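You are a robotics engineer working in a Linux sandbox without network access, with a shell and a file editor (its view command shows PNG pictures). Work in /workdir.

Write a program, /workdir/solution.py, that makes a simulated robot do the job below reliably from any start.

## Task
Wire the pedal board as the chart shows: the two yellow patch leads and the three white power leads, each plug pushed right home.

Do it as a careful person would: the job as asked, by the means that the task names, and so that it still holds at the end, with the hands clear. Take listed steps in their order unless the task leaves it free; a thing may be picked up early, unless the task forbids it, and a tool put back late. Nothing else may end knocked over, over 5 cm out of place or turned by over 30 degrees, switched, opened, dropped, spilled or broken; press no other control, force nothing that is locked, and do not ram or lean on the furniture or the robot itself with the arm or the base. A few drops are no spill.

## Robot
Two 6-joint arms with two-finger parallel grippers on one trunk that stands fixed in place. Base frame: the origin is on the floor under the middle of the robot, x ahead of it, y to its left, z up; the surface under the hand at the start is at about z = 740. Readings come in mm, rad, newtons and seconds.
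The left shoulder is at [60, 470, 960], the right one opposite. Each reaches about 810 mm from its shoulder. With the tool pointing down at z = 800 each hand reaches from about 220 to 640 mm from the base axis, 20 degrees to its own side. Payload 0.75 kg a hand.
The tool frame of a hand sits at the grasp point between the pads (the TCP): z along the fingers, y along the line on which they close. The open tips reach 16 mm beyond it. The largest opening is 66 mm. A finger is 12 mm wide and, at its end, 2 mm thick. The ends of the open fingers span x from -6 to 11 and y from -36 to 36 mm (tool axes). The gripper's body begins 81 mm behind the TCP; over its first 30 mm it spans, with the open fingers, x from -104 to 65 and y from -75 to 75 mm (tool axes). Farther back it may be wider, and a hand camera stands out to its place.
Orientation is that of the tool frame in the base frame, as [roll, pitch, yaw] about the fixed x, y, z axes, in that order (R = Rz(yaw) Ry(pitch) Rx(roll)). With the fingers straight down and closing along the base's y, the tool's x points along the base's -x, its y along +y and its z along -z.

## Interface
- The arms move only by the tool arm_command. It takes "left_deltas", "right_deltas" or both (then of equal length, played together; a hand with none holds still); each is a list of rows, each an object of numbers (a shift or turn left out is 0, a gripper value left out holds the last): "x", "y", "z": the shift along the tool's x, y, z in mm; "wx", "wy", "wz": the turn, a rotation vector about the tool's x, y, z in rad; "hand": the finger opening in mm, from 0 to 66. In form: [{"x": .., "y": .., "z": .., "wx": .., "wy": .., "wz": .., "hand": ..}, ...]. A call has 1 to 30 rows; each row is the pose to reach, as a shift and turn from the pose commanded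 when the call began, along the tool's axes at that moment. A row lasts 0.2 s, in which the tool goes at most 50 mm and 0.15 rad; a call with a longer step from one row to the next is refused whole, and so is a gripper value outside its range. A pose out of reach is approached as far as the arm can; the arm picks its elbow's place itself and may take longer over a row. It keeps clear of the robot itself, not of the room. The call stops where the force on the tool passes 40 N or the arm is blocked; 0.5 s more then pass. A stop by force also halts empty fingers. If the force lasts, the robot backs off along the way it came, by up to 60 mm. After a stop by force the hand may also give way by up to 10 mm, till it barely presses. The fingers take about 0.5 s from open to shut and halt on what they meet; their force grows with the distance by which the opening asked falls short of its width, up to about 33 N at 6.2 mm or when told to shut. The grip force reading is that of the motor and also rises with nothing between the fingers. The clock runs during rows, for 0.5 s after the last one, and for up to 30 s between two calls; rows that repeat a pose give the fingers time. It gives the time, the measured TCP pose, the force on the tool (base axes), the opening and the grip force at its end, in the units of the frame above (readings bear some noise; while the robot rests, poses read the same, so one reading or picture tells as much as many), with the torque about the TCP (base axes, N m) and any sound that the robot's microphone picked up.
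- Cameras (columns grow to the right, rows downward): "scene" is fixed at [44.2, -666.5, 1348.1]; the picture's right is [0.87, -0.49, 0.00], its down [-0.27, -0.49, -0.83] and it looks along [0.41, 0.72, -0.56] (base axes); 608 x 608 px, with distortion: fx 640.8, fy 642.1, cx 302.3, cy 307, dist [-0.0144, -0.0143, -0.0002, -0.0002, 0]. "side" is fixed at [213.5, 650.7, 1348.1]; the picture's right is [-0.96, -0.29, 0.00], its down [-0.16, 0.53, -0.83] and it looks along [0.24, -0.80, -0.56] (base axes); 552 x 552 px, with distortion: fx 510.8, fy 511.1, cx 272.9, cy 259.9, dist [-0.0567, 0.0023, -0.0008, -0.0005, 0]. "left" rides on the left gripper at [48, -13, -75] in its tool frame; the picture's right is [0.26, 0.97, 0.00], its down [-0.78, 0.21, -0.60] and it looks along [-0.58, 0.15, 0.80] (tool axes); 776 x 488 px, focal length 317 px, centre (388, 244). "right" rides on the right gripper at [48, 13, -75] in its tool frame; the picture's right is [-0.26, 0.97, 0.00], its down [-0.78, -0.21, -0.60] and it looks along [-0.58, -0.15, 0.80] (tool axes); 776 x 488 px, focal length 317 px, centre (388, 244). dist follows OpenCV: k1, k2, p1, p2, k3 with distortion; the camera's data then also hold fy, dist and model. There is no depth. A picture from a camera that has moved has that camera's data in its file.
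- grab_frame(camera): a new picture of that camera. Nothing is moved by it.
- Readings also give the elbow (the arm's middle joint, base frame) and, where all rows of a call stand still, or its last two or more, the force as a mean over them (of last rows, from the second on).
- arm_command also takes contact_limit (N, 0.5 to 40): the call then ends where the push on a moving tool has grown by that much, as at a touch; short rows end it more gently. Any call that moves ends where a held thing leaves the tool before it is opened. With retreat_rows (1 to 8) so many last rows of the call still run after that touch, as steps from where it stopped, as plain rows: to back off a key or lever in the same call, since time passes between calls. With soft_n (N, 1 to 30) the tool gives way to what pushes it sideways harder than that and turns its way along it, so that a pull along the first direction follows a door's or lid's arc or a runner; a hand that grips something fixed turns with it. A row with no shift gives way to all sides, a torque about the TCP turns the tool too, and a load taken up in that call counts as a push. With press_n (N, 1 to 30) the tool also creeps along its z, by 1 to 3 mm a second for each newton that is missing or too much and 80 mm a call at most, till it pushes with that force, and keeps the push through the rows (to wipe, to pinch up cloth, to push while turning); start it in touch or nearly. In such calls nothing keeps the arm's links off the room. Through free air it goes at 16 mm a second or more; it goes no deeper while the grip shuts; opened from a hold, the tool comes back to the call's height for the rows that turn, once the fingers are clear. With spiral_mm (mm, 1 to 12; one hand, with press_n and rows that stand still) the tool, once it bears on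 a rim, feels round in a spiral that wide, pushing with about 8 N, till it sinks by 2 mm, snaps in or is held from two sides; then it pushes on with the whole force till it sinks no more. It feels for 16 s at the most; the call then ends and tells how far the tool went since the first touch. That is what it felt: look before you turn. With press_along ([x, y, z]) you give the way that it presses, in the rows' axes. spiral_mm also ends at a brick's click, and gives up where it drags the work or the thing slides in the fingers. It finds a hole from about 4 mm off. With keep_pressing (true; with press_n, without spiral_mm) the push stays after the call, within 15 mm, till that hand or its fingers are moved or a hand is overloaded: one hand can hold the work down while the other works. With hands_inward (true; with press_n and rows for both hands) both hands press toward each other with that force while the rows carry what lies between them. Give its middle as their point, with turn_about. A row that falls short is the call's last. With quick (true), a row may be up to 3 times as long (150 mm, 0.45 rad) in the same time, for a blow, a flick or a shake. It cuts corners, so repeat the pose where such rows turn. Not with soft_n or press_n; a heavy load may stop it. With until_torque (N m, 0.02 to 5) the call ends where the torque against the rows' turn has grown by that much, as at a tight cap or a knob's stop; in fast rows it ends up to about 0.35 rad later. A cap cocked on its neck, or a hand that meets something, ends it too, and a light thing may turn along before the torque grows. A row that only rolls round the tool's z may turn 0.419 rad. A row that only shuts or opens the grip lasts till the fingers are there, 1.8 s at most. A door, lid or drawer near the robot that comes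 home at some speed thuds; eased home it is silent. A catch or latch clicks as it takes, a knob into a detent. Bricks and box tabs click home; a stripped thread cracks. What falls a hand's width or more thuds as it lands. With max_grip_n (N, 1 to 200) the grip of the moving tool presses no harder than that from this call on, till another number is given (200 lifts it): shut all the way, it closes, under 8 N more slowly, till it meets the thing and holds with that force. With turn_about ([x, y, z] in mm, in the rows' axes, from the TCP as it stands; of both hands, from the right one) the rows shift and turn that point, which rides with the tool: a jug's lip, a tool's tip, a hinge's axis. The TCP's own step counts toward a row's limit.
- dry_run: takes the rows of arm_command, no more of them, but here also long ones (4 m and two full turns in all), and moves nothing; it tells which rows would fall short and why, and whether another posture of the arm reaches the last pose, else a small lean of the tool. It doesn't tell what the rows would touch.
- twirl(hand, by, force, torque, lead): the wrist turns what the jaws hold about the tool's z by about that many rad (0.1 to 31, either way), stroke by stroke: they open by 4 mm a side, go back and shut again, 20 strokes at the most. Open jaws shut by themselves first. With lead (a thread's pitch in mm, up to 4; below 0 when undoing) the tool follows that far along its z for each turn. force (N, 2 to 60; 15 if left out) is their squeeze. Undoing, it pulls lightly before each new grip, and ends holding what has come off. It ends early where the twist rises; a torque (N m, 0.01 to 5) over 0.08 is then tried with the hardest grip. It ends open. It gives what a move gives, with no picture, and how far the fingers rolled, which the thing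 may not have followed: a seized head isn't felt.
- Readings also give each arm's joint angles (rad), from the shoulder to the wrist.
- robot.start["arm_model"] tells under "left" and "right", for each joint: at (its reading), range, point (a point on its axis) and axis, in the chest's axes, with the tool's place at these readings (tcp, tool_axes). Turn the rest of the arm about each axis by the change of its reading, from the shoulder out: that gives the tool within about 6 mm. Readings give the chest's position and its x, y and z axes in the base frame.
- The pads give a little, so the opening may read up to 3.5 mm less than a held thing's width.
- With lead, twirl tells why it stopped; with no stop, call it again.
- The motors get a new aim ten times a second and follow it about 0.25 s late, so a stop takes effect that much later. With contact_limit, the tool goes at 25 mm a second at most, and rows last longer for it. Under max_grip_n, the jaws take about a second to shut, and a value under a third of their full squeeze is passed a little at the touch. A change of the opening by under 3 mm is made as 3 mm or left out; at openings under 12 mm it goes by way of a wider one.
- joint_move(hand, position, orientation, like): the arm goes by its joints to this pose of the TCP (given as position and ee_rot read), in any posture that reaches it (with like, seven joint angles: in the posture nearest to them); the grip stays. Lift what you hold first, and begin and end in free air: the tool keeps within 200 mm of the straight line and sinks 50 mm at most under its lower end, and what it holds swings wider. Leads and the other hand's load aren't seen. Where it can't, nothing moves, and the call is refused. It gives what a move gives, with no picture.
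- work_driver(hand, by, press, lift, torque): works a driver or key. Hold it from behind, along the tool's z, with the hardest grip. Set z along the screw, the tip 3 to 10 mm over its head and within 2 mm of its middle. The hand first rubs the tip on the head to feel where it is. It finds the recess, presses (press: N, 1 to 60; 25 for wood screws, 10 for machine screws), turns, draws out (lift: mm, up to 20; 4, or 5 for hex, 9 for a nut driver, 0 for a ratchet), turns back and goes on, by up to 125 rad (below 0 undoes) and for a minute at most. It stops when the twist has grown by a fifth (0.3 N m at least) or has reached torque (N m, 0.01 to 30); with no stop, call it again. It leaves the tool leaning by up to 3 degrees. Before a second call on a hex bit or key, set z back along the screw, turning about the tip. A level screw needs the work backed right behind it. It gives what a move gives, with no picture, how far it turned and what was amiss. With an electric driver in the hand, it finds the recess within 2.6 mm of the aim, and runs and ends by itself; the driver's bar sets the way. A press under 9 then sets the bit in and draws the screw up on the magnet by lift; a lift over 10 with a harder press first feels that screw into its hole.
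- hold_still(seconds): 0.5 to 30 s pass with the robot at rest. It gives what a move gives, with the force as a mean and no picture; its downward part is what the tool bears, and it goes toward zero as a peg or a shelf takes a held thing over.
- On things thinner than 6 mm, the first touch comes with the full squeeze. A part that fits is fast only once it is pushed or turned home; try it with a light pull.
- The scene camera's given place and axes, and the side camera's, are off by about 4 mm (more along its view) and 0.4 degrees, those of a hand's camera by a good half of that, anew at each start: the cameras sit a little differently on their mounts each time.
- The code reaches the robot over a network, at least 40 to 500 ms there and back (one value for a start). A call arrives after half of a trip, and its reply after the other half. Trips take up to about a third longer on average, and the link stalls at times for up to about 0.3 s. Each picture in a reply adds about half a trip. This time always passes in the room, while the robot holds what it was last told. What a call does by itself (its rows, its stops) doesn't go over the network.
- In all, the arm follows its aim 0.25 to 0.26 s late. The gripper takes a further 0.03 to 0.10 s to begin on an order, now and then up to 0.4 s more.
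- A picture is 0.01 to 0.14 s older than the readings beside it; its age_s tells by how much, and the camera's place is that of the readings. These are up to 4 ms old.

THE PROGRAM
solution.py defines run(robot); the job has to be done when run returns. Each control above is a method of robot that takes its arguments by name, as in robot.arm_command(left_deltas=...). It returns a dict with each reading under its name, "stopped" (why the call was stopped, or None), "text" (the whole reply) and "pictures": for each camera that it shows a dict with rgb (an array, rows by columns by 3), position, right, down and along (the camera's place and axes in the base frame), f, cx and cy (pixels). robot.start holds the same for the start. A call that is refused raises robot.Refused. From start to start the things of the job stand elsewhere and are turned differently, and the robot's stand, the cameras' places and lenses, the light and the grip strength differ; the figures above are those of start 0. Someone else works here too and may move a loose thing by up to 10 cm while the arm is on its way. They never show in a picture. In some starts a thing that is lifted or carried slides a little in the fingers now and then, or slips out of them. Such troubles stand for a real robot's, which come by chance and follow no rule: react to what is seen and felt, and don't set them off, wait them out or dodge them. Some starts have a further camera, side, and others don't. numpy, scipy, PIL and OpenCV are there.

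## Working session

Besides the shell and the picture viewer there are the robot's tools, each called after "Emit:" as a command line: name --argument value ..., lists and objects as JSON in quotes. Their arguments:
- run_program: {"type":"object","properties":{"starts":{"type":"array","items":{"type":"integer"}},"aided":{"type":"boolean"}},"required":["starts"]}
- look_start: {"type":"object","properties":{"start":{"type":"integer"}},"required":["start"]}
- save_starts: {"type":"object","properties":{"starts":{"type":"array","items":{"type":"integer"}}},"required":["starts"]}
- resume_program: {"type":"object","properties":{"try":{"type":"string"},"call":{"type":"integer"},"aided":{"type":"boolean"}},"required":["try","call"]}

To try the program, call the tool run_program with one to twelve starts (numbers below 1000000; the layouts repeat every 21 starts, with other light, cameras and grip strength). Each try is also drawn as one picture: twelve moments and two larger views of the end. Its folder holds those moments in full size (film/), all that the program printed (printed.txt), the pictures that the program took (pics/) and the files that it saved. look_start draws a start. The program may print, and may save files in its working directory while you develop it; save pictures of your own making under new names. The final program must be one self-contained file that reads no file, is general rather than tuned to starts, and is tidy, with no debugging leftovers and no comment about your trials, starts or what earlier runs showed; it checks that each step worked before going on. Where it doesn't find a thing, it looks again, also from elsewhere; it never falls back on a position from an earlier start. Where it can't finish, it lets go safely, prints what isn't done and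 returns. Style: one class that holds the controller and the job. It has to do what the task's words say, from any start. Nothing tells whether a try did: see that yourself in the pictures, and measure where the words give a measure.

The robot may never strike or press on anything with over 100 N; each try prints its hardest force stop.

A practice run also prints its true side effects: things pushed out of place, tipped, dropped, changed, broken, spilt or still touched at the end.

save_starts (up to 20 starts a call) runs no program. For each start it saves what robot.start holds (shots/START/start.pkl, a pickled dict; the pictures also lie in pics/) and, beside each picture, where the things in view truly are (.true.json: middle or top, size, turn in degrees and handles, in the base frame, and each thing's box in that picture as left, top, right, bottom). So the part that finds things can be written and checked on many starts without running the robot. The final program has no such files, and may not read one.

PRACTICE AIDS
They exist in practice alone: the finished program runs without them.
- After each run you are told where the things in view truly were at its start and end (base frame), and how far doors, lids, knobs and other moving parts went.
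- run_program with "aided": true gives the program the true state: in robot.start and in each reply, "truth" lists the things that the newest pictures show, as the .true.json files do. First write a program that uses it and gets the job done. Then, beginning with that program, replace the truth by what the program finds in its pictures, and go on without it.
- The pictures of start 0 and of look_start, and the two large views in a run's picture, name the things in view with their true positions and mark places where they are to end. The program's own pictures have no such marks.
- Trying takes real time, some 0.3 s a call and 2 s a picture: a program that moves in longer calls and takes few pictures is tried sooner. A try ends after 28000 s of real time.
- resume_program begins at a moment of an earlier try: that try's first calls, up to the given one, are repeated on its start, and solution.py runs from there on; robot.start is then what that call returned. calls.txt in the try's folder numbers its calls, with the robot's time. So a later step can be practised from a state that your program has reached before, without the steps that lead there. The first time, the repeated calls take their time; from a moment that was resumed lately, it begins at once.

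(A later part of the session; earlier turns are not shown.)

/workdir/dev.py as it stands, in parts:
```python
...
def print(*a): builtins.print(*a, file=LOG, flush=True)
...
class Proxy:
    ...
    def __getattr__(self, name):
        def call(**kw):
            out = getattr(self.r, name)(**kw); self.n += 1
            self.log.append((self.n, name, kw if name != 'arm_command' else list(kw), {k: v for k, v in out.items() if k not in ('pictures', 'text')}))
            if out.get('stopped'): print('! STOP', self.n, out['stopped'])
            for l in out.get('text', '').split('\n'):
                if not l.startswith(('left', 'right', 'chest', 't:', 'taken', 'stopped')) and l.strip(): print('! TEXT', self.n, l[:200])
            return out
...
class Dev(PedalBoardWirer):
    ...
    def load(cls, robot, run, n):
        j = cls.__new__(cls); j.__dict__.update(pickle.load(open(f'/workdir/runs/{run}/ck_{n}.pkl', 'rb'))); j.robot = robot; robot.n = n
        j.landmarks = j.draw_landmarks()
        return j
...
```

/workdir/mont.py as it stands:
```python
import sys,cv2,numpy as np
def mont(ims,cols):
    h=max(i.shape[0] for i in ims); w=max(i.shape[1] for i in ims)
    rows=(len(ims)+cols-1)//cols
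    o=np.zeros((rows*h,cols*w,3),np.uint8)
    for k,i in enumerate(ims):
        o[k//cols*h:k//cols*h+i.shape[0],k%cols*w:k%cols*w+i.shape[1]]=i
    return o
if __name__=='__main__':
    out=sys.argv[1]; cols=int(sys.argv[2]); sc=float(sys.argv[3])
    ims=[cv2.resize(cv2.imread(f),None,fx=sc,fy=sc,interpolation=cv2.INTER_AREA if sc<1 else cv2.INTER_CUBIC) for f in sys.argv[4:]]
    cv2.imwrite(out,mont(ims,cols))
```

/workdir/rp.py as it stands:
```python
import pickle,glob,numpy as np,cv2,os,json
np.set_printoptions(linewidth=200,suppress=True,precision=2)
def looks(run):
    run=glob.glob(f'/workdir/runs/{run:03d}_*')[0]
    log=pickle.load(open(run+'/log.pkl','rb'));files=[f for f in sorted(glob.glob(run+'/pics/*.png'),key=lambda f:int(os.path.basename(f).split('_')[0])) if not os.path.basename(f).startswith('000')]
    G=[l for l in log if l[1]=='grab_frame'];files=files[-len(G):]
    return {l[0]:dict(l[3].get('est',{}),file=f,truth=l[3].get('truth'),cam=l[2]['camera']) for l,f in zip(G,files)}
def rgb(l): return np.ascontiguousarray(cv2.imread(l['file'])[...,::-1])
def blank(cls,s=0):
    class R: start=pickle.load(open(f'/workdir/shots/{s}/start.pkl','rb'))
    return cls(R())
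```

```bash
cd /workdir; grep -v '^    ' runs/019*/log.txt
```

```text
  fingers left 0.89 [-0.8 -1.5 3.2] [0.8 0.3 0.5]
  find_board 0 left True [0.6 -78.2 1.5] -23.2
  fingers right 0.86 [2.5 -1.1 0.2] [2.3 1.7 -1.6]
  find_board 0 right True [4.8 -73.2 2.3] -1.4
  plan yellow [-52 -76 342] CHORUS OUT -105.0
  plan yellow [-68 -121 341] DELAY IN -155.0
  plan yellow [-72 145 3] FUZZ OUT 155.0
  plan yellow [-70 97 4] CHORUS IN -25.0
  plan white [-57 53 352] FUZZ 9 V 195.0
  plan white [-64 5 352] POWER 9 V 105.0
  plan white [-92 -208 6] POWER 12 V 65.0
  plan white [-86 -254 6] DELAY 12 V -195.0
  plan white [-56 238 2] POWER 18 V 25.0
  plan white [-55 190 2] CHORUS 18 V -65.0
WIRE 10 CHORUS OUT -105.0 real 47
 PICK 15 right tilt 40 at [-52 -76 341]
   picked 22 [-67.8 -67.1 -28.7]  F [-2.0 -4.0 1.8] w 12.7 33.2
 ENTER 22 q [0.98 0.87 1.40 -0.90 0.91 1.88]
! TEXT 44 heard: snap
 HOME True 48 [31.0 0.0 0.8] [-0.1 0.9] F [-6.0 -3.5 2.8] w 12.6 33.0
WIRE 50 DELAY IN -155.0 real 160
 PICK 56 right tilt 40 at [-29 -140 3]
   picked 63 [-47.2 -139.5 -28.2]  F [-2.4 -1.2 1.6] w 12.6 33.1
 ENTER 63 q [0.78 0.68 1.83 -1.39 0.45 1.95]
! TEXT 85 heard: snap
 HOME True 88 [30.7 -0.3 0.0] [-0.6 -0.5] F [-8.1 -6.3 4.4] w 12.6 33.2
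WIRE 90 FUZZ OUT 155.0 real 269
 PICK 93 left tilt 40 at [-72 145 3]
   picked 100 [-90.9 142.1 -28.7]  F [0.2 0.1 2.9] w 12.6 32.9
 ENTER 100 q [0.99 0.74 1.69 -1.16 0.64 1.95]
! TEXT 123 heard: snap
 HOME True 126 [30.7 0.3 0.3] [0.4 -0.3] F [-2.0 2.7 2.2] w 12.6 32.6
WIRE 128 CHORUS IN -25.0 real 371
 PICK 130 left tilt 50 at [-51 75 337]
   picked 138 [-69.1 83.0 -29.1]  F [-1.8 2.5 3.4] w 12.6 33.2
 LAY 138 [-100.0 -20.0 -39.0 0.0 0.0]
WIRE 142 CHORUS IN -25.0 real 424
 PICK 145 right tilt 30 at [-102 -29 306]
   picked 153 [-110.4 -16.6 -27.5]  F [1.7 1.6 2.8] w 12.6 32.9
 ENTER 153 q [1.04 1.16 0.73 -0.48 1.50 2.04]
! STOP 175 stopped in row 3 (right hand): the arm was blocked; the commanded pose is now the measured one
! TEXT 175 stops so far: 1
! TEXT 176 stops so far: 1
 HOME False 177 [23.5 -0.1 0.3] [0.1 -0.2] F [-0.5 -1.6 -3.0] w 12.6 32.9
! TEXT 178 stops so far: 1
! TEXT 179 stops so far: 1
! TEXT 180 stops so far: 1
! TEXT 181 stops so far: 1
! TEXT 182 stops so far: 1
! TEXT 183 stops so far: 1
! TEXT 184 stops so far: 1
! TEXT 185 stops so far: 1
 HOME True 186 [29.1 -0.2 -0.1] [-0.1 -0.9] F [0.8 -0.7 -4.4] w 12.6 32.9
! TEXT 187 stops so far: 1
! TEXT 188 stops so far: 1
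WIRE 188 POWER 9 V 105.0 real 539
! TEXT 189 stops so far: 1
! TEXT 191 stops so far: 1
 PICK 192 right tilt 0 at [-91 9 171]
! TEXT 193 stops so far: 1
! TEXT 194 stops so far: 1
! TEXT 195 stops so far: 1
! TEXT 197 stops so far: 1
! TEXT 199 stops so far: 1
! TEXT 200 stops so far: 1
! TEXT 201 stops so far: 1
   picked 201 [-75.5 7.1 -30.4]  F [0.2 -0.3 2.6] w 9.5 33.0
 LAY 201 [-100.0 0.0 -40.5 0.0 0.0]
! TEXT 202 stops so far: 1
! TEXT 203 stops so far: 1
! TEXT 204 stops so far: 1
! TEXT 205 stops so far: 1
! TEXT 206 stops so far: 1
WIRE 206 POWER 9 V 105.0 real 623
! TEXT 207 stops so far: 1
! TEXT 209 stops so far: 1
! TEXT 211 stops so far: 1
! TEXT 212 stops so far: 1
! SETBACK 213 the plug is out of reach
POWER 9 V: the plug is out of reach
WIRE 213 POWER 9 V 105.0 real 646
! TEXT 214 stops so far: 1
! TEXT 215 stops so far: 1
! TEXT 217 stops so far: 1
! TEXT 219 stops so far: 1
! TEXT 220 stops so far: 1
! SETBACK 221 the plug is out of reach
POWER 9 V: the plug is out of reach
WIRE 221 POWER 9 V 105.0 real 677
! TEXT 222 stops so far: 1
! TEXT 223 stops so far: 1
! TEXT 225 stops so far: 1
! TEXT 227 stops so far: 1
! TEXT 228 stops so far: 1
! SETBACK 229 the plug is out of reach
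POWER 9 V: the plug is out of reach
WIRE 229 FUZZ 9 V 195.0 real 704
! TEXT 230 stops so far: 1
! TEXT 232 stops so far: 1
! TEXT 234 stops so far: 1
! TEXT 235 stops so far: 1
 PICK 236 left tilt 30 at [-44 50 318]
! TEXT 237 stops so far: 1
! TEXT 238 stops so far: 1
! TEXT 240 stops so far: 1
! TEXT 242 stops so far: 1
! TEXT 243 stops so far: 1
! TEXT 244 stops so far: 1
   picked 244 [-57.0 57.6 -28.2]  F [-2.8 2.0 3.6] w 9.6 33.3
 ENTER 244 q [0.86 0.85 1.36 -0.16 0.41 0.23]
! TEXT 245 stops so far: 1
! TEXT 247 stops so far: 1
! TEXT 249 stops so far: 1
! TEXT 250 stops so far: 1
! TEXT 251 stops so far: 1
! TEXT 252 stops so far: 1
! TEXT 253 stops so far: 1
! TEXT 254 stops so far: 1
! TEXT 255 stops so far: 1
! TEXT 256 stops so far: 1
! TEXT 257 stops so far: 1
! TEXT 258 stops so far: 1
! TEXT 259 heard: snap
! TEXT 259 stops so far: 1
! TEXT 260 stops so far: 1
! TEXT 261 stops so far: 1
! TEXT 262 stops so far: 1
 HOME True 263 [10.6 0.3 -0.3] [0.5 -0.4] F [-6.1 5.2 8.1] w 9.8 32.7
! TEXT 264 stops so far: 1
! TEXT 265 stops so far: 1
WIRE 265 DELAY 12 V -195.0 real 795
! TEXT 266 stops so far: 1
! TEXT 268 stops so far: 1
! TEXT 269 stops so far: 1
 PICK 270 right tilt 30 at [-87 -255 5]
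! TEXT 271 stops so far: 1
! TEXT 273 stops so far: 1
! TEXT 275 stops so far: 1
! TEXT 276 stops so far: 1
! TEXT 277 stops so far: 1
   picked 277 [-101.9 -254.8 -29.1]  F [0.5 -0.5 1.6] w 9.8 33.1
 ENTER 277 q [0.57 0.45 2.24 -1.64 0.23 2.03]
! TEXT 278 stops so far: 1
! TEXT 280 stops so far: 1
! TEXT 282 stops so far: 1
! TEXT 283 stops so far: 1
! TEXT 284 stops so far: 1
! TEXT 285 stops so far: 1
! TEXT 286 stops so far: 1
! TEXT 287 stops so far: 1
! TEXT 288 stops so far: 1
! TEXT 289 stops so far: 1
! TEXT 290 stops so far: 1
! TEXT 291 heard: snap
! TEXT 291 stops so far: 1
! TEXT 292 stops so far: 1
! TEXT 293 stops so far: 1
! TEXT 294 stops so far: 1
 HOME True 295 [10.1 -0.3 -0.0] [-0.1 -0.3] F [-4.5 -1.9 3.4] w 9.6 33.3
! TEXT 296 stops so far: 1
! TEXT 297 stops so far: 1
WIRE 297 POWER 12 V 65.0 real 883
! TEXT 298 stops so far: 1
! TEXT 300 stops so far: 1
! TEXT 301 stops so far: 1
! TEXT 303 stops so far: 1
! SETBACK 304 the plug is out of reach
POWER 12 V: the plug is out of reach
WIRE 304 POWER 12 V 65.0 real 898
! TEXT 305 stops so far: 1
! TEXT 307 stops so far: 1
! TEXT 308 stops so far: 1
! TEXT 310 stops so far: 1
! SETBACK 311 the plug is out of reach
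POWER 12 V: the plug is out of reach
WIRE 311 POWER 12 V 65.0 real 915
! TEXT 312 stops so far: 1
! TEXT 314 stops so far: 1
! TEXT 315 stops so far: 1
! TEXT 317 stops so far: 1
! SETBACK 318 the plug is out of reach
POWER 12 V: the plug is out of reach
WIRE 318 POWER 18 V 25.0 real 931
! TEXT 319 stops so far: 1
! TEXT 321 stops so far: 1
! TEXT 323 stops so far: 1
! SETBACK 324 the plug is out of reach
POWER 18 V: the plug is out of reach
WIRE 324 POWER 18 V 25.0 real 948
! TEXT 325 stops so far: 1
! TEXT 327 stops so far: 1
! TEXT 329 stops so far: 1
! SETBACK 330 the plug is out of reach
POWER 18 V: the plug is out of reach
WIRE 330 POWER 18 V 25.0 real 963
! TEXT 331 stops so far: 1
! TEXT 333 stops so far: 1
! TEXT 335 stops so far: 1
! SETBACK 336 the plug is out of reach
POWER 18 V: the plug is out of reach
WIRE 336 CHORUS 18 V -65.0 real 978
! TEXT 337 stops so far: 1
! TEXT 339 stops so far: 1
! TEXT 341 stops so far: 1
 PICK 342 left tilt 30 at [-55 190 2]
! TEXT 343 stops so far: 1
! TEXT 344 stops so far: 1
! TEXT 346 stops so far: 1
! TEXT 348 stops so far: 1
! TEXT 349 stops so far: 1
! TEXT 350 stops so far: 1
! TEXT 351 stops so far: 1
! TEXT 352 stops so far: 1
   picked 352 [-64.2 190.8 -25.6]  F [1.0 -0.1 6.5] w 10.8 33.1
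 LAY 352 [-65.0 20.0 -40.5 0.0 0.0]
! TEXT 353 stops so far: 1
! TEXT 354 stops so far: 1
! TEXT 355 stops so far: 1
! TEXT 356 stops so far: 1
WIRE 356 CHORUS 18 V -65.0 real 1080
! TEXT 357 stops so far: 1
! TEXT 358 stops so far: 1
! TEXT 360 stops so far: 1
! TEXT 362 stops so far: 1
 PICK 363 right tilt 40 at [-69 16 334]
! TEXT 364 stops so far: 1
! TEXT 365 stops so far: 1
! TEXT 367 stops so far: 1
! TEXT 369 stops so far: 1
! TEXT 370 stops so far: 1
! TEXT 371 stops so far: 1
! TEXT 372 stops so far: 1
! TEXT 373 stops so far: 1
   picked 373 [-81.8 25.9 -25.6]  F [1.4 3.4 1.3] w 9.2 33.0
 ENTER 373 q [1.09 1.20 0.69 -0.72 1.31 1.75]
! TEXT 374 stops so far: 1
! TEXT 376 stops so far: 1
! TEXT 378 stops so far: 1
! TEXT 379 stops so far: 1
! TEXT 380 stops so far: 1
! TEXT 381 stops so far: 1
! TEXT 382 stops so far: 1
! TEXT 383 stops so far: 1
! TEXT 384 stops so far: 1
! TEXT 385 stops so far: 1
! TEXT 386 stops so far: 1
! TEXT 388 stops so far: 1
! TEXT 389 stops so far: 1
! TEXT 390 stops so far: 1
! TEXT 391 stops so far: 1
! TEXT 392 stops so far: 1
! TEXT 393 stops so far: 1
! TEXT 394 stops so far: 1
! TEXT 395 stops so far: 1
! TEXT 396 stops so far: 1
! TEXT 398 stops so far: 1
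! TEXT 399 stops so far: 1
! TEXT 400 stops so far: 1
! TEXT 401 stops so far: 1
! TEXT 402 stops so far: 1
! TEXT 403 stops so far: 1
! TEXT 404 stops so far: 1
! TEXT 405 stops so far: 1
! TEXT 406 stops so far: 1
! TEXT 407 stops so far: 1
! TEXT 408 heard: snap
! TEXT 408 stops so far: 1
! TEXT 409 stops so far: 1
! TEXT 410 stops so far: 1
 HOME True 411 [9.7 -0.2 -0.0] [0.1 -2.8] F [-4.7 -4.8 2.0] w 9.6 33.1
! TEXT 412 stops so far: 1
! TEXT 413 stops so far: 1
WIRE 413 POWER 18 V 25.0 real 1265
! TEXT 414 stops so far: 1
! TEXT 416 stops so far: 1
! TEXT 418 stops so far: 1
! SETBACK 419 the plug is out of reach
POWER 18 V: the plug is out of reach
WIRE 419 POWER 9 V 105.0 real 1281
! TEXT 420 stops so far: 1
! TEXT 422 stops so far: 1
! TEXT 424 stops so far: 1
! TEXT 426 stops so far: 1
! TEXT 428 stops so far: 1
 PICK 429 right tilt 0 at [-76 -112 245]
! TEXT 430 stops so far: 1
! TEXT 432 stops so far: 1
! TEXT 434 stops so far: 1
! TEXT 435 stops so far: 1
! TEXT 436 stops so far: 1
! TEXT 437 stops so far: 1
! TEXT 438 stops so far: 1
   picked 438 [-64.0 -102.0 -29.2]  F [3.1 1.1 4.7] w 0.0 25.6
! SETBACK 438 the fingers do not hold the plug
POWER 9 V: the fingers do not hold the plug
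! TEXT 439 stops so far: 1
! TEXT 440 stops so far: 1
WIRE 440 POWER 9 V 105.0 real 1374
! TEXT 441 stops so far: 1
! TEXT 443 stops so far: 1
 PICK 444 right tilt 0 at [-98 -103 238]
! TEXT 445 stops so far: 1
! TEXT 447 stops so far: 1
! TEXT 449 stops so far: 1
! TEXT 450 stops so far: 1
! TEXT 451 stops so far: 1
! TEXT 452 stops so far: 1
! TEXT 453 stops so far: 1
   picked 453 [-90.3 -91.3 -30.6]  F [-4.5 -4.5 5.1] w 9.5 32.6
 LAY 453 [-100.0 0.0 -40.5 0.0 0.0]
! TEXT 454 stops so far: 1
! TEXT 455 stops so far: 1
! TEXT 456 stops so far: 1
! TEXT 457 stops so far: 1
! TEXT 458 stops so far: 1
WIRE 458 POWER 9 V 105.0 real 1492
! TEXT 459 stops so far: 1
! TEXT 460 stops so far: 1
! TEXT 462 stops so far: 1
! TEXT 464 stops so far: 1
! TEXT 465 stops so far: 1
! TEXT 467 stops so far: 1
! TEXT 469 stops so far: 1
! TEXT 470 stops so far: 1
 PICK 471 left tilt 30 at [-103 -17 310]
! TEXT 472 stops so far: 1
! TEXT 474 stops so far: 1
! TEXT 476 stops so far: 1
! TEXT 477 stops so far: 1
! TEXT 478 stops so far: 1
! TEXT 479 stops so far: 1
   picked 479 [-112.9 -3.8 -27.9]  F [-0.7 2.5 4.1] w 9.8 33.0
 ENTER 479 q [0.99 0.89 1.28 -0.12 0.45 0.15]
! TEXT 480 stops so far: 1
! TEXT 482 stops so far: 1
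! TEXT 484 stops so far: 1
! TEXT 485 stops so far: 1
! TEXT 486 stops so far: 1
! TEXT 487 stops so far: 1
! TEXT 488 stops so far: 1
! TEXT 489 stops so far: 1
! TEXT 490 stops so far: 1
! TEXT 491 heard: snap
! TEXT 491 stops so far: 1
! TEXT 492 stops so far: 1
! TEXT 493 stops so far: 1
! TEXT 494 stops so far: 1
! TEXT 495 stops so far: 1
 HOME True 496 [10.2 -0.2 -0.0] [0.6 0.2] F [-6.0 3.2 7.0] w 9.8 33.2
! TEXT 497 stops so far: 1
! TEXT 498 stops so far: 1
WIRE 498 POWER 18 V 25.0 real 1642
! TEXT 499 stops so far: 1
! TEXT 501 stops so far: 1
! SETBACK 502 the plug is out of reach
POWER 18 V: the plug is out of reach
! TEXT 503 stops so far: 1
! TEXT 504 stops so far: 1
END real 1672 calls 504
```

```bash
cd /workdir; sed -i "s/'taken', 'stopped'))/'taken', 'stop'))/" dev.py; grep -v 'stops so far' runs/019*/log.txt | awk '/^WIRE 10 /,/^WIRE 50 /; /^WIRE 142/,/^WIRE 213/' | cut -c1-170
```

```text
WIRE 10 CHORUS OUT -105.0 real 47
    look 12 left m=13 tcp [-123.7 146.6 141.0] corr [0.1 0.4 -0.3] [-0 0 2] board [-0.7 -70.6 4.4] -3.7
     seen y[-52 -75 340]1.00/182 y[-69 97 4]1.00/182 y[-72 145 3]0.98/173
    look 15 right m=17 tcp [-119.2 -119.5 138.4] corr [0.2 0.3 -0.1] [-1 0 -2] board [-0.9 -71.0 4.1] -3.3
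     seen y[-52 -76 341]1.00/195 y[-69 97 4]1.00/172 y[-68 -121 341]1.00/168
 PICK 15 right tilt 40 at [-52 -76 341]
    look 17 right m=4 tcp [-66.8 -69.7 29.7] corr [2.2 -0.8 0.5] [-4 -1 -9] board [-1.4 -71.6 5.5] -2.7
     fit yellow [-51.9 -75.4 -39.4] [340.6 1.3] 0.91
    look 19 right m=2 tcp [-68.3 -68.7 -6.7] corr [-0.1 -0.1 -0.2] [-0 0 -1] board [-1.3 -71.5 5.3] -2.8
     fit yellow [-52.2 -75.0 -39.3] [340.4 0.3] 1.0
   picked 22 [-67.8 -67.1 -28.7]  F [-2.0 -4.0 1.8] w 12.7 33.2
 ENTER 22 q [0.98 0.87 1.40 -0.90 0.91 1.88]
    look 24 right m=11 tcp [-63.6 -106.1 37.7] corr [-0.3 -0.2 0.1] [-3 -1 1] board [-0.6 -71.0 5.3] 0.4
     fit yellow [16.9 0.1 -9.8] [-0.6 2.4] 0.64
    look 26 right m=4 tcp [-56.0 -104.0 12.0] corr [-0.0 0.5 0.4] [1 -1 2] board [-0.6 -71.0 5.6] 0.2
     fit yellow [17.2 -0.1 -10.0] [-0.7 2.4] 0.77
      at   29 [-0.3 -0.0 -0.4] [-0.0 -0.1] F [-3.2 -2.3 1.2] w 12.7 32.8
      F  4 30 [2.8 -1.9 0.3] [0.0 -0.0] F [-3.5 -2.0 1.0] w 12.7 32.6
      F  7 31 [3.9 -1.0 0.5] [0.5 -0.0] F [-6.3 1.0 -0.5] w 12.6 33.4
      F 10 32 [7.4 -0.7 0.7] [0.4 0.2] F [-4.8 1.0 -1.3] w 12.6 33.0
      F 10 33 [11.0 -0.9 0.6] [0.3 0.2] F [-8.7 -0.6 0.0] w 12.6 33.5
      F 10 34 [13.1 -0.9 0.7] [-0.1 0.1] F [-12.0 -3.3 1.4] w 12.6 33.3
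      F 10 35 [16.2 -0.6 0.6] [-0.1 0.1] F [-10.9 -2.5 1.0] w 12.6 32.6
      F 10 36 [18.7 -0.9 0.6] [-0.1 0.2] F [-11.1 -2.4 0.0] w 12.6 33.0
      F 10 37 [18.9 -0.8 0.3] [-0.2 0.0] F [-16.0 -5.2 3.3] w 12.6 32.5
      F 12 38 [19.0 -0.7 0.1] [-0.3 -0.1] F [-18.9 -4.5 4.2] w 12.6 32.6
      F 14 39 [19.3 -0.6 -0.1] [-0.3 -0.2] F [-19.7 -4.1 4.1] w 12.6 33.0
      F 16 40 [20.7 -0.7 -0.1] [-0.4 -0.1] F [-20.7 -4.2 4.7] w 12.6 33.2
      F 18 41 [21.1 -0.6 -0.3] [-0.3 -0.2] F [-22.5 -1.9 3.0] w 12.6 32.9
      F 20 42 [22.0 -0.7 -0.5] [-0.3 -0.3] F [-23.2 -0.1 3.2] w 12.6 33.5
      F 22 43 [25.9 -0.7 -0.7] [-0.2 -0.1] F [-19.3 1.9 0.3] w 12.6 33.6
! TEXT 44 heard: snap
      F 22 44 [31.2 -0.8 -0.2] [-0.1 0.0] F [-14.6 3.5 -2.2] w 12.6 33.6
      F 22 45 [32.0 -0.9 -0.9] [-0.4 -0.4] F [-28.9 -4.6 4.8] w 12.6 32.6
      F 22 46 [32.0 -0.8 -0.9] [-0.5 -0.5] F [-29.4 -4.5 4.9] w 12.6 32.7
      F  0 47 [31.6 -1.0 -0.5] [-0.8 -0.1] F [-6.0 -3.5 2.8] w 12.6 33.0
    look 48 right m=8 tcp [-15.2 -105.1 10.7] corr [-0.1 0.5 0.4] [2 0 1] board [-0.5 -71.3 5.5] -1.7
     fit yellow [16.7 0.0 -9.7] [-0.0 3.4] 0.75
 HOME True 48 [31.0 0.0 0.8] [-0.1 0.9] F [-6.0 -3.5 2.8] w 12.6 33.0
WIRE 50 DELAY IN -155.0 real 160
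WIRE 142 CHORUS IN -25.0 real 424
    look 145 right m=18 tcp [-151.4 -21.5 139.6] corr [-0.1 -0.3 -0.8] [-1 0 -0] board [-1.7 -70.7 4.6] -0.8
     seen y[-102 -29 306]1.00/170
 PICK 145 right tilt 30 at [-102 -29 306]
    look 147 right m=5 tcp [-108.5 -15.2 26.2] corr [0.5 0.2 0.7] [-0 -1 1] board [-2.1 -71.1 4.5] -1.6
     fit yellow [-102.2 -29.0 -39.4] [306.5 -1.7] 1.0
    look 149 right m=4 tcp [-108.2 -15.0 -7.5] corr [-0.3 -0.3 -0.6] [-1 0 -1] board [-2.1 -71.0 4.3] -1.4
     fit yellow [-102.5 -28.6 -39.6] [306.5 -2.1] 1.0
   picked 153 [-110.4 -16.6 -27.5]  F [1.7 1.6 2.8] w 12.6 32.9
 ENTER 153 q [1.04 1.16 0.73 -0.48 1.50 2.04]
    look 155 right m=7 tcp [-62.9 -26.6 30.0] corr [0.3 0.1 0.1] [1 -0 -2] board [-2.1 -71.3 4.4] -1.4
     fit yellow [14.4 0.0 -12.1] [-0.1 -1.6] 0.82
    look 157 right m=7 tcp [-53.3 -24.0 17.3] corr [0.1 -0.1 0.1] [-1 -0 0] board [-2.0 -71.3 4.4] -1.2
     fit yellow [14.6 0.0 -12.2] [-0.0 -1.6] 0.77
      at   160 [1.1 0.6 1.4] [0.0 0.2] F [-3.6 -4.0 0.3] w 12.6 33.3
      F  4 161 [3.0 -0.7 1.8] [-0.2 0.1] F [-3.8 -1.2 -0.2] w 12.6 32.9
      F  7 162 [4.0 -0.7 0.9] [0.1 -0.2] F [-7.7 -2.3 -0.6] w 12.6 33.0
      F 10 163 [8.0 -0.9 0.9] [0.3 -0.0] F [-7.7 0.9 -3.4] w 12.6 33.4
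      F 10 164 [11.6 -0.9 0.8] [0.1 0.0] F [-10.2 -1.6 -1.4] w 12.6 33.4
      F 10 165 [13.4 -0.7 0.7] [-0.3 -0.2] F [-12.7 -3.0 0.5] w 12.6 33.4
      F 10 166 [16.0 -0.9 0.6] [-0.1 -0.1] F [-11.6 -3.3 0.1] w 12.6 32.8
      F 10 167 [17.7 -0.6 0.6] [-0.2 -0.2] F [-14.5 -4.3 0.6] w 12.6 33.5
      F 10 168 [17.9 -0.5 0.5] [-0.3 -0.3] F [-17.5 -6.5 1.7] w 12.6 33.1
      F 12 169 [18.1 -0.6 0.4] [-0.4 -0.4] F [-16.7 -6.1 2.1] w 12.6 32.8
      F 14 170 [18.8 -0.5 0.1] [-0.4 -0.4] F [-18.4 -4.5 2.4] w 12.6 33.5
      F 16 171 [19.2 -0.4 -0.0] [-0.4 -0.4] F [-20.7 -3.7 2.3] w 12.6 33.2
      F 18 172 [19.4 -0.4 -0.4] [-0.4 -0.6] F [-24.3 -7.3 2.2] w 12.6 33.2
      F 20 173 [21.1 -0.4 -0.5] [-0.3 -0.5] F [-19.9 -1.1 0.8] w 12.6 33.2
      F 20 174 [21.4 -0.5 -0.5] [-0.3 -0.5] F [-22.5 -3.3 1.3] w 12.6 32.9
! STOP 175 stopped in row 3 (right hand): the arm was blocked; the commanded pose is now the measured one
      F 22 175 [24.0 -1.0 0.1] [-0.2 -0.2] F [3.2 2.0 -1.0] w 12.6 33.6
      F  0 176 [23.9 -1.0 0.2] [-0.1 -0.2] F [-0.5 -1.6 -3.0] w 12.6 32.9
    look 177 right m=6 tcp [-21.0 -25.3 12.3] corr [-0.1 0.7 0.1] [-0 -1 1] board [-1.9 -72.0 4.5] -1.7
     fit yellow [14.2 0.1 -12.2] [0.1 -1.7] 0.82
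 HOME False 177 [23.5 -0.1 0.3] [0.1 -0.2] F [-0.5 -1.6 -3.0] w 12.6 32.9
      at   177 [23.5 -0.1 0.3] [0.1 -0.2] F [-0.5 -1.6 -3.0] w 12.6 32.9
      F 10 178 [23.8 0.0 -0.0] [-0.1 -0.3] F [-13.9 -3.7 -0.3] w 12.6 33.2
      F 12 179 [23.8 0.0 -0.0] [-0.1 -0.3] F [-13.0 -2.9 -1.4] w 12.6 33.1
      F 14 180 [25.0 0.4 0.1] [-0.3 -0.2] F [-12.6 0.7 -1.2] w 12.6 32.9
      F 16 181 [26.0 0.2 0.1] [-0.3 -0.2] F [-14.0 -0.1 -2.0] w 12.6 33.4
      F 18 182 [26.8 0.2 -0.0] [0.1 -0.1] F [-15.6 1.4 -3.0] w 12.6 33.0
      F 20 183 [29.1 0.1 -0.0] [0.1 -0.0] F [-12.4 6.0 -4.0] w 12.6 33.1
      F 20 184 [29.4 0.2 0.0] [0.3 0.0] F [-17.1 1.1 -4.9] w 12.6 33.1
      F  0 185 [29.5 -0.2 0.3] [-0.1 -0.1] F [0.8 -0.7 -4.4] w 12.6 32.9
    look 186 right m=5 tcp [-15.0 -25.3 12.2] corr [0.1 -0.0 -0.0] [-0 -0 1] board [-2.0 -71.9 4.5] -2.2
     fit yellow [13.7 0.2 -12.1] [-0.0 -2.5] 0.8
 HOME True 186 [29.1 -0.2 -0.1] [-0.1 -0.9] F [0.8 -0.7 -4.4] w 12.6 32.9
WIRE 188 POWER 9 V 105.0 real 539
    look 190 right m=7 tcp [-140.1 -252.9 141.0] corr [-0.4 0.0 -0.3] [-0 1 -0] board [-1.9 -72.1 4.7] -2.1
     seen w[-92 -208 7]0.95/188 w[-87 -255 6]0.95/170 w[-64 5 352]0.89/138
    look 192 left m=7 tcp [-103.2 239.8 140.4] corr [0.7 -1.0 0.8] [-3 -3 -1] board [-2.1 -71.9 4.6] -1.7
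     seen w[-55 190 2]0.93/193 w[-57 53 351]0.93/186 w[-57 238 2]0.95/175 w[-91 9 171]0.82/200
 PICK 192 right tilt 0 at [-91 9 171]
    look 196 right m=0 tcp [-79.0 6.9 26.2] corr [0.0 0.0 0.0] [0 0 0] board [-2.1 -71.9 4.6] -1.7
     fit white [-89.8 8.9 -41.8] [171.8 -2.6] 0.84
    look 198 right m=0 tcp [-76.1 6.3 -10.7] corr [0.0 0.0 0.0] [0 0 0] board [-2.1 -71.9 4.6] -1.7
     fit white [-90.0 9.2 -41.7] [171.6 -2.4] 0.91
   picked 201 [-75.5 7.1 -30.4]  F [0.2 -0.3 2.6] w 9.5 33.0
 LAY 201 [-100.0 0.0 -40.5 0.0 0.0]
WIRE 206 POWER 9 V 105.0 real 623
    look 208 right m=7 tcp [-140.2 -255.7 139.3] corr [-0.1 0.0 0.1] [0 -0 0] board [-2.1 -72.0 4.7] -1.6
     seen w[-92 -208 7]0.95/192 w[-87 -255 6]0.95/185
    look 210 left m=7 tcp [-106.1 238.5 140.3] corr [-0.1 -0.2 -0.3] [0 0 0] board [-2.1 -72.0 4.7] -1.8
     seen w[-55 190 2]0.95/195 w[-44 50 318]0.95/193 w[-56 238 2]0.98/180
    look 213 right m=11 tcp [-81.2 -9.5 139.6] corr [-0.4 0.4 -0.4] [-1 -0 -2] board [-2.0 -72.0 4.6] -1.6
     seen w[-44 50 319]0.82/188 w[-82 188 182]0.80/192 w[-124 -30 230]0.89/160 w[-92 -207 6]0.93/152 w[-87 -255 6]0.80/132
! SETBACK 213 the plug is out of reach
POWER 9 V: the plug is out of reach
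WIRE 213 POWER 9 V 105.0 real 646
```

View /workdir/runs/019_start0/film.png

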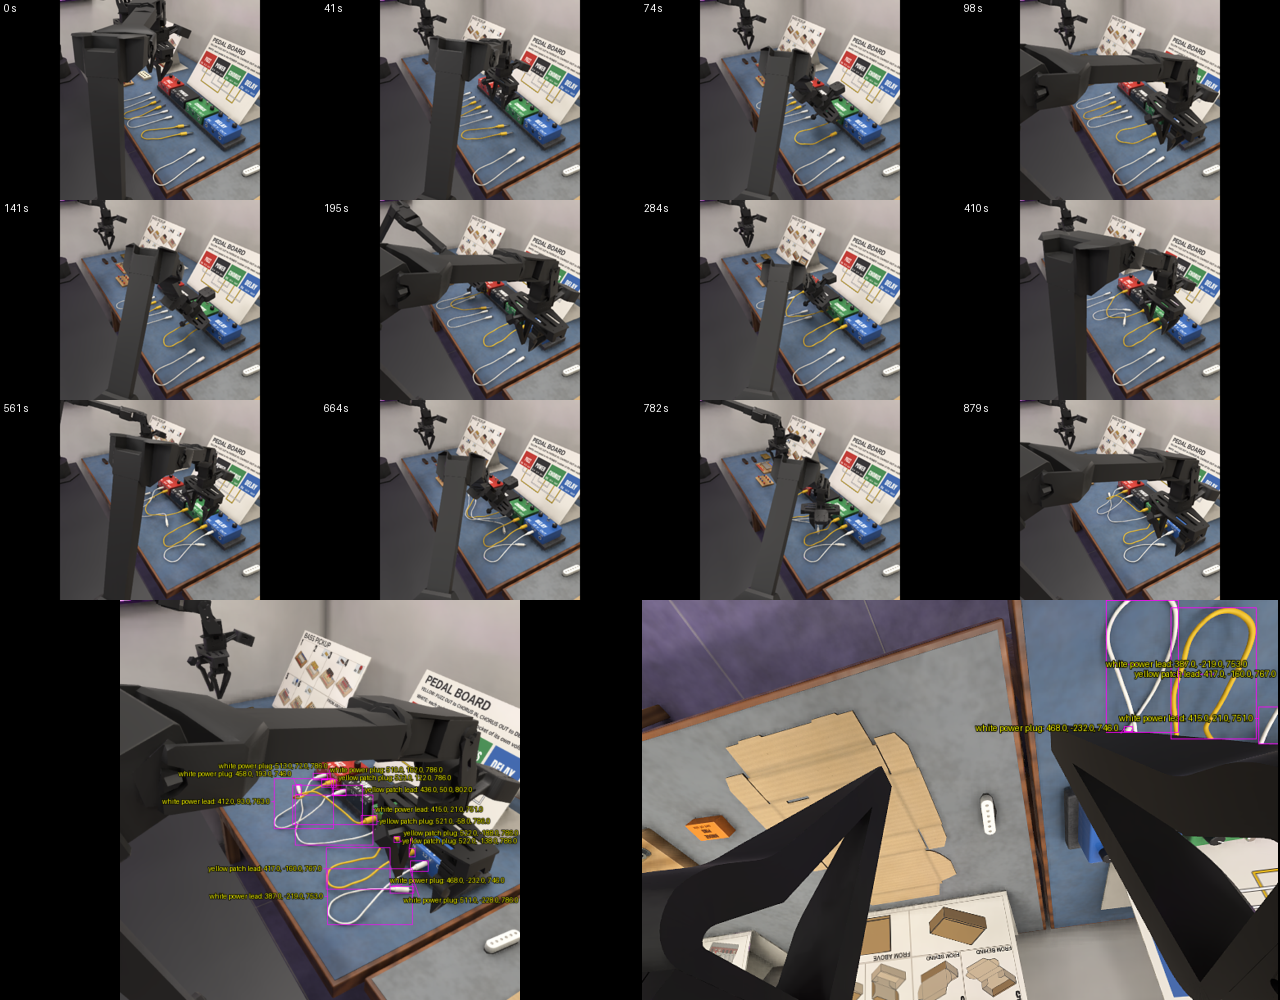

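```bash
cd /workdir; grep -v 'stops so far' runs/019*/log.txt | awk '/^ ENTER 63/,/^WIRE 90 /; /^ ENTER 244/,/^WIRE 265/; /^ PICK 363/,/^WIRE 413/' | cut -c1-130; python3 - <<'E'
from rp import *
L=looks(19)
log=pickle.load(open(glob.glob('runs/019*')[0]+'/log.pkl','rb')); print({k:v for k,v in log[43][3].items() if k!='truth' and not k.startswith(('left','right'))})
from mont import mont
cv2.imwrite('tmp/v.jpg',mont([cv2.imread(L[n]['file'])[::-1,::-1] for n in (192,213,sorted(L)[-2],sorted(L)[-1])],2))
E
```

```text
 ENTER 63 q [0.78 0.68 1.83 -1.39 0.45 1.95]
    look 65 right m=10 tcp [-62.3 -154.5 40.5] corr [-0.2 0.0 -0.1] [0 0 0] board [-0.7 -71.6 4.9] -2.5
     fit yellow [18.5 0.0 -10.9] [-0.1 0.8] 0.75
    look 67 right m=5 tcp [-59.2 -155.6 9.6] corr [0.2 0.1 0.4] [2 -0 -1] board [-0.8 -71.7 4.9] -2.7
     fit yellow [18.6 0.1 -10.9] [-0.0 0.9] 0.75
      at   70 [-0.7 0.0 -1.3] [-0.1 -0.1] F [-1.8 -2.6 1.8] w 12.6 33.0
      F  4 71 [2.2 -1.8 -0.2] [-0.4 0.1] F [-4.0 -1.1 1.9] w 12.6 33.0
      F  7 72 [4.3 -0.3 0.1] [0.4 -0.0] F [-3.3 1.7 -1.3] w 12.6 32.8
      F 10 73 [7.9 -0.4 0.1] [0.2 0.1] F [-5.7 1.2 -1.9] w 12.6 32.6
      F 10 74 [11.5 -0.5 0.4] [0.2 0.2] F [-7.8 -0.3 -0.9] w 12.6 32.7
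      F 10 75 [14.5 -0.3 0.3] [0.2 0.1] F [-8.6 0.6 -1.5] w 12.6 32.9
      F 10 76 [17.3 -0.4 0.3] [0.2 0.1] F [-7.9 0.3 -1.1] w 12.6 32.8
      F 10 77 [19.0 -0.3 0.4] [0.1 0.1] F [-10.9 -2.0 1.7] w 12.6 32.8
      F 10 78 [19.3 -0.3 0.3] [-0.1 -0.0] F [-12.6 -2.9 1.0] w 12.6 33.4
      F 12 79 [19.6 -0.4 0.0] [-0.0 -0.1] F [-14.6 -1.7 2.9] w 12.6 32.6
      F 14 80 [20.7 -0.4 0.2] [-0.3 -0.2] F [-18.9 -2.4 4.9] w 12.6 33.1
      F 16 81 [21.2 -0.3 0.0] [-0.3 -0.2] F [-20.4 -3.0 3.4] w 12.6 33.1
      F 18 82 [22.0 -0.4 0.1] [-0.1 -0.2] F [-16.6 -0.6 1.4] w 12.6 33.3
      F 20 83 [26.5 -0.5 0.2] [-0.0 0.1] F [-14.4 1.4 -1.6] w 12.6 33.1
      F 20 84 [29.6 -0.4 -0.1] [-0.0 -0.1] F [-16.4 1.1 -1.4] w 12.6 33.0
! TEXT 85 heard: snap
      F 20 85 [31.2 -0.5 -0.1] [-0.0 0.0] F [-19.7 -0.4 1.0] w 12.6 33.0
      F 20 86 [31.4 -0.5 -0.3] [-0.1 -0.2] F [-24.8 -2.4 3.7] w 12.6 32.7
      F  0 87 [31.1 -0.8 0.1] [-0.6 -0.0] F [-8.1 -6.3 4.4] w 12.6 33.2
    look 88 right m=4 tcp [-17.4 -155.0 11.5] corr [-0.1 0.4 0.3] [1 0 1] board [-0.6 -72.0 4.7] -3.8
     fit yellow [18.3 0.1 -10.8] [-0.1 0.4] 0.75
 HOME True 88 [30.7 -0.3 0.0] [-0.6 -0.5] F [-8.1 -6.3 4.4] w 12.6 33.2
WIRE 90 FUZZ OUT 155.0 real 269
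 ENTER 244 q [0.86 0.85 1.36 -0.16 0.41 0.23]
    look 246 left m=5 tcp [-39.0 192.5 39.4] corr [0.6 -0.4 0.3] [-1 -2 2] board [-1.7 -72.2 5.0] -2.0
     fit white [16.1 -0.3 -11.3] [-0.1 0.7] 0.7
    look 248 left m=3 tcp [-34.0 194.4 14.3] corr [0.1 0.4 -0.0] [-0 0 1] board [-1.6 -72.3 5.0] -2.1
     fit white [16.4 -0.2 -11.4] [0.0 1.0] 0.7
      at   251 [0.2 0.7 0.8] [-0.1 -0.0] F [-3.2 3.6 0.6] w 9.6 32.9
      F  4 252 [0.7 0.4 0.1] [0.1 -0.1] F [-3.3 -0.2 0.7] w 9.8 33.1
      F  7 253 [1.5 0.6 0.1] [-0.1 -0.2] F [-7.8 2.0 -1.0] w 9.6 33.5
      F  9 254 [2.0 0.5 0.1] [0.2 -0.2] F [-7.8 -1.9 0.4] w 9.6 32.7
      F 10 255 [2.3 0.4 -0.1] [-0.2 -0.2] F [-9.1 -0.2 -1.5] w 9.6 33.2
      F 12 256 [3.3 0.6 -0.1] [-0.1 -0.2] F [-11.5 -2.1 -2.2] w 9.6 33.1
      F 14 257 [5.1 0.3 -0.0] [-0.0 -0.0] F [-11.4 -1.7 -1.3] w 9.6 33.0
      F 14 258 [6.1 0.4 -0.1] [0.1 -0.2] F [-14.8 0.8 0.0] w 9.6 33.6
! TEXT 259 heard: snap
      F 16 259 [9.4 0.3 -0.2] [-0.0 -0.2] F [-10.6 -2.9 -5.2] w 9.8 32.7
      F 16 260 [10.5 0.5 -0.1] [0.3 -0.4] F [-18.0 1.8 -0.2] w 9.6 32.8
      F 18 261 [10.5 0.6 -0.2] [0.4 -0.5] F [-19.7 -0.0 3.7] w 9.6 33.5
      F  0 262 [10.5 0.2 -0.1] [0.4 -0.1] F [-6.1 5.2 8.1] w 9.8 32.7
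    look 263 left m=0 tcp [-14.7 195.2 11.6] corr [0.0 0.0 0.0] [0 0 0] board [-1.6 -72.3 5.0] -2.1
     fit white [16.4 -0.1 -11.6] [0.1 0.7] 0.7
 HOME True 263 [10.6 0.3 -0.3] [0.5 -0.4] F [-6.1 5.2 8.1] w 9.8 32.7
WIRE 265 DELAY 12 V -195.0 real 795
 PICK 363 right tilt 40 at [-69 16 334]
    look 366 right m=5 tcp [-81.9 24.4 28.7] corr [1.2 -0.3 0.2] [-2 -0 2] board [-2.2 -71.9 4.3] -2.3
     fit white [-68.3 16.3 -41.0] [334.0 -1.8] 0.91
    look 368 right m=3 tcp [-82.2 24.6 -7.3] corr [-0.0 -0.0 0.0] [0 -0 -0] board [-2.1 -71.9 4.3] -2.3
     fit white [-68.8 16.8 -40.5] [333.9 -1.0] 0.98
   picked 373 [-81.8 25.9 -25.6]  F [1.4 3.4 1.3] w 9.2 33.0
 ENTER 373 q [1.09 1.20 0.69 -0.72 1.31 1.75]
    look 375 right m=8 tcp [-45.1 -65.0 33.8] corr [0.1 -0.2 0.4] [-2 -1 1] board [-2.1 -71.8 4.2] -2.3
     fit white [15.9 0.2 -15.1] [-0.2 -0.1] 0.91
    look 377 right m=5 tcp [-31.9 -61.1 23.5] corr [0.0 0.1 0.0] [-0 -0 1] board [-2.1 -71.8 4.2] -2.4
     fit white [16.0 0.2 -15.1] [-0.2 0.1] 0.89
      at   380 [-0.0 0.1 1.9] [-0.0 0.1] F [-3.3 -3.9 1.7] w 9.4 33.1
      F  4 381 [1.0 -1.0 1.6] [-0.2 -0.0] F [-4.5 -1.7 -0.1] w 9.4 32.9
      F  7 382 [1.3 -0.2 1.0] [0.2 -0.2] F [-5.0 0.4 0.0] w 9.4 33.2
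      F  9 383 [2.0 -0.1 1.2] [0.0 -0.2] F [-7.7 -1.3 0.0] w 9.4 33.0
      F  0 384 [2.0 0.1 1.2] [-0.2 -0.1] F [-2.9 -3.4 1.3] w 9.4 32.9
    look 387 right m=4 tcp [-34.9 -67.1 7.8] corr [0.1 -0.3 0.1] [1 0 -1] board [-2.1 -71.8 4.1] -2.5
     fit white [15.5 0.2 -15.1] [-0.0 0.0] 0.89
      at   390 [-0.1 -0.1 1.0] [0.2 -0.1] F [-4.0 -4.9 1.6] w 9.6 33.1
      F  4 391 [0.6 -0.2 1.3] [-0.0 -0.2] F [-5.8 -2.2 -1.0] w 9.6 32.7
      F  7 392 [0.9 -0.2 1.3] [-0.1 -0.1] F [-7.5 -0.7 -1.4] w 9.6 32.8
      F  9 393 [1.3 0.0 1.2] [0.1 -0.1] F [-9.3 -1.3 -1.2] w 9.6 33.1
      F  0 394 [0.8 0.2 1.2] [0.0 -0.3] F [-3.6 -3.5 0.7] w 9.6 33.3
    look 397 right m=4 tcp [-34.5 -66.5 8.9] corr [0.1 0.0 0.3] [0 -1 1] board [-2.1 -71.7 4.1] -2.6
     fit white [16.0 0.1 -16.0] [-0.3 -1.7] 0.93
      at   400 [0.4 -1.0 0.5] [-0.0 -0.0] F [-1.1 0.2 -0.9] w 9.6 32.6
      F  4 401 [0.7 -0.3 0.3] [0.1 -0.1] F [-4.8 1.1 -0.4] w 9.6 33.2
      F  7 402 [1.1 -0.1 0.4] [0.0 -0.0] F [-7.9 -1.0 -0.7] w 9.6 33.1
      F  9 403 [2.6 -0.2 0.6] [0.2 0.0] F [-8.7 0.7 -1.4] w 9.6 33.1
      F 10 404 [4.1 -0.1 0.5] [0.1 -0.2] F [-10.1 -1.2 -2.4] w 9.6 32.8
      F 12 405 [5.2 -0.5 0.7] [-0.1 -0.0] F [-11.9 -0.8 -1.1] w 9.6 33.1
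      F 14 406 [6.1 -0.4 0.6] [0.1 -0.2] F [-15.4 -2.9 -1.2] w 9.6 32.7
      F 16 407 [7.7 -0.5 0.9] [0.1 -0.1] F [-13.7 0.4 -2.1] w 9.6 32.9
! TEXT 408 heard: snap
      F 16 408 [9.7 -0.1 0.7] [0.2 -0.1] F [-13.8 0.7 -3.3] w 9.6 33.1
      F 16 409 [10.0 0.0 0.5] [0.1 -0.3] F [-21.7 -5.5 0.4] w 9.6 33.0
      F  0 410 [9.7 -0.2 0.8] [-0.1 -0.0] F [-4.7 -4.8 2.0] w 9.6 33.1
    look 411 right m=4 tcp [-15.4 -65.4 16.5] corr [0.3 -0.1 0.2] [-0 -0 -1] board [-2.4 -71.7 4.1] -1.6
     fit white [15.6 0.1 -16.5] [-0.1 -4.5] 0.98
 HOME True 411 [9.7 -0.2 -0.0] [0.1 -2.8] F [-4.7 -4.8 2.0] w 9.6 33.1
WIRE 413 POWER 18 V 25.0 real 1265
{'stopped': None, 't': 80.5, 'chest position': [-0.2, 0.1, 959.9], 'chest axes': [[1.0, 0.0, 0.0002], [0.0, 1.0, -0.0001], [-0.0002, 0.0001, 1.0]], 'heard': 'snap'}
```

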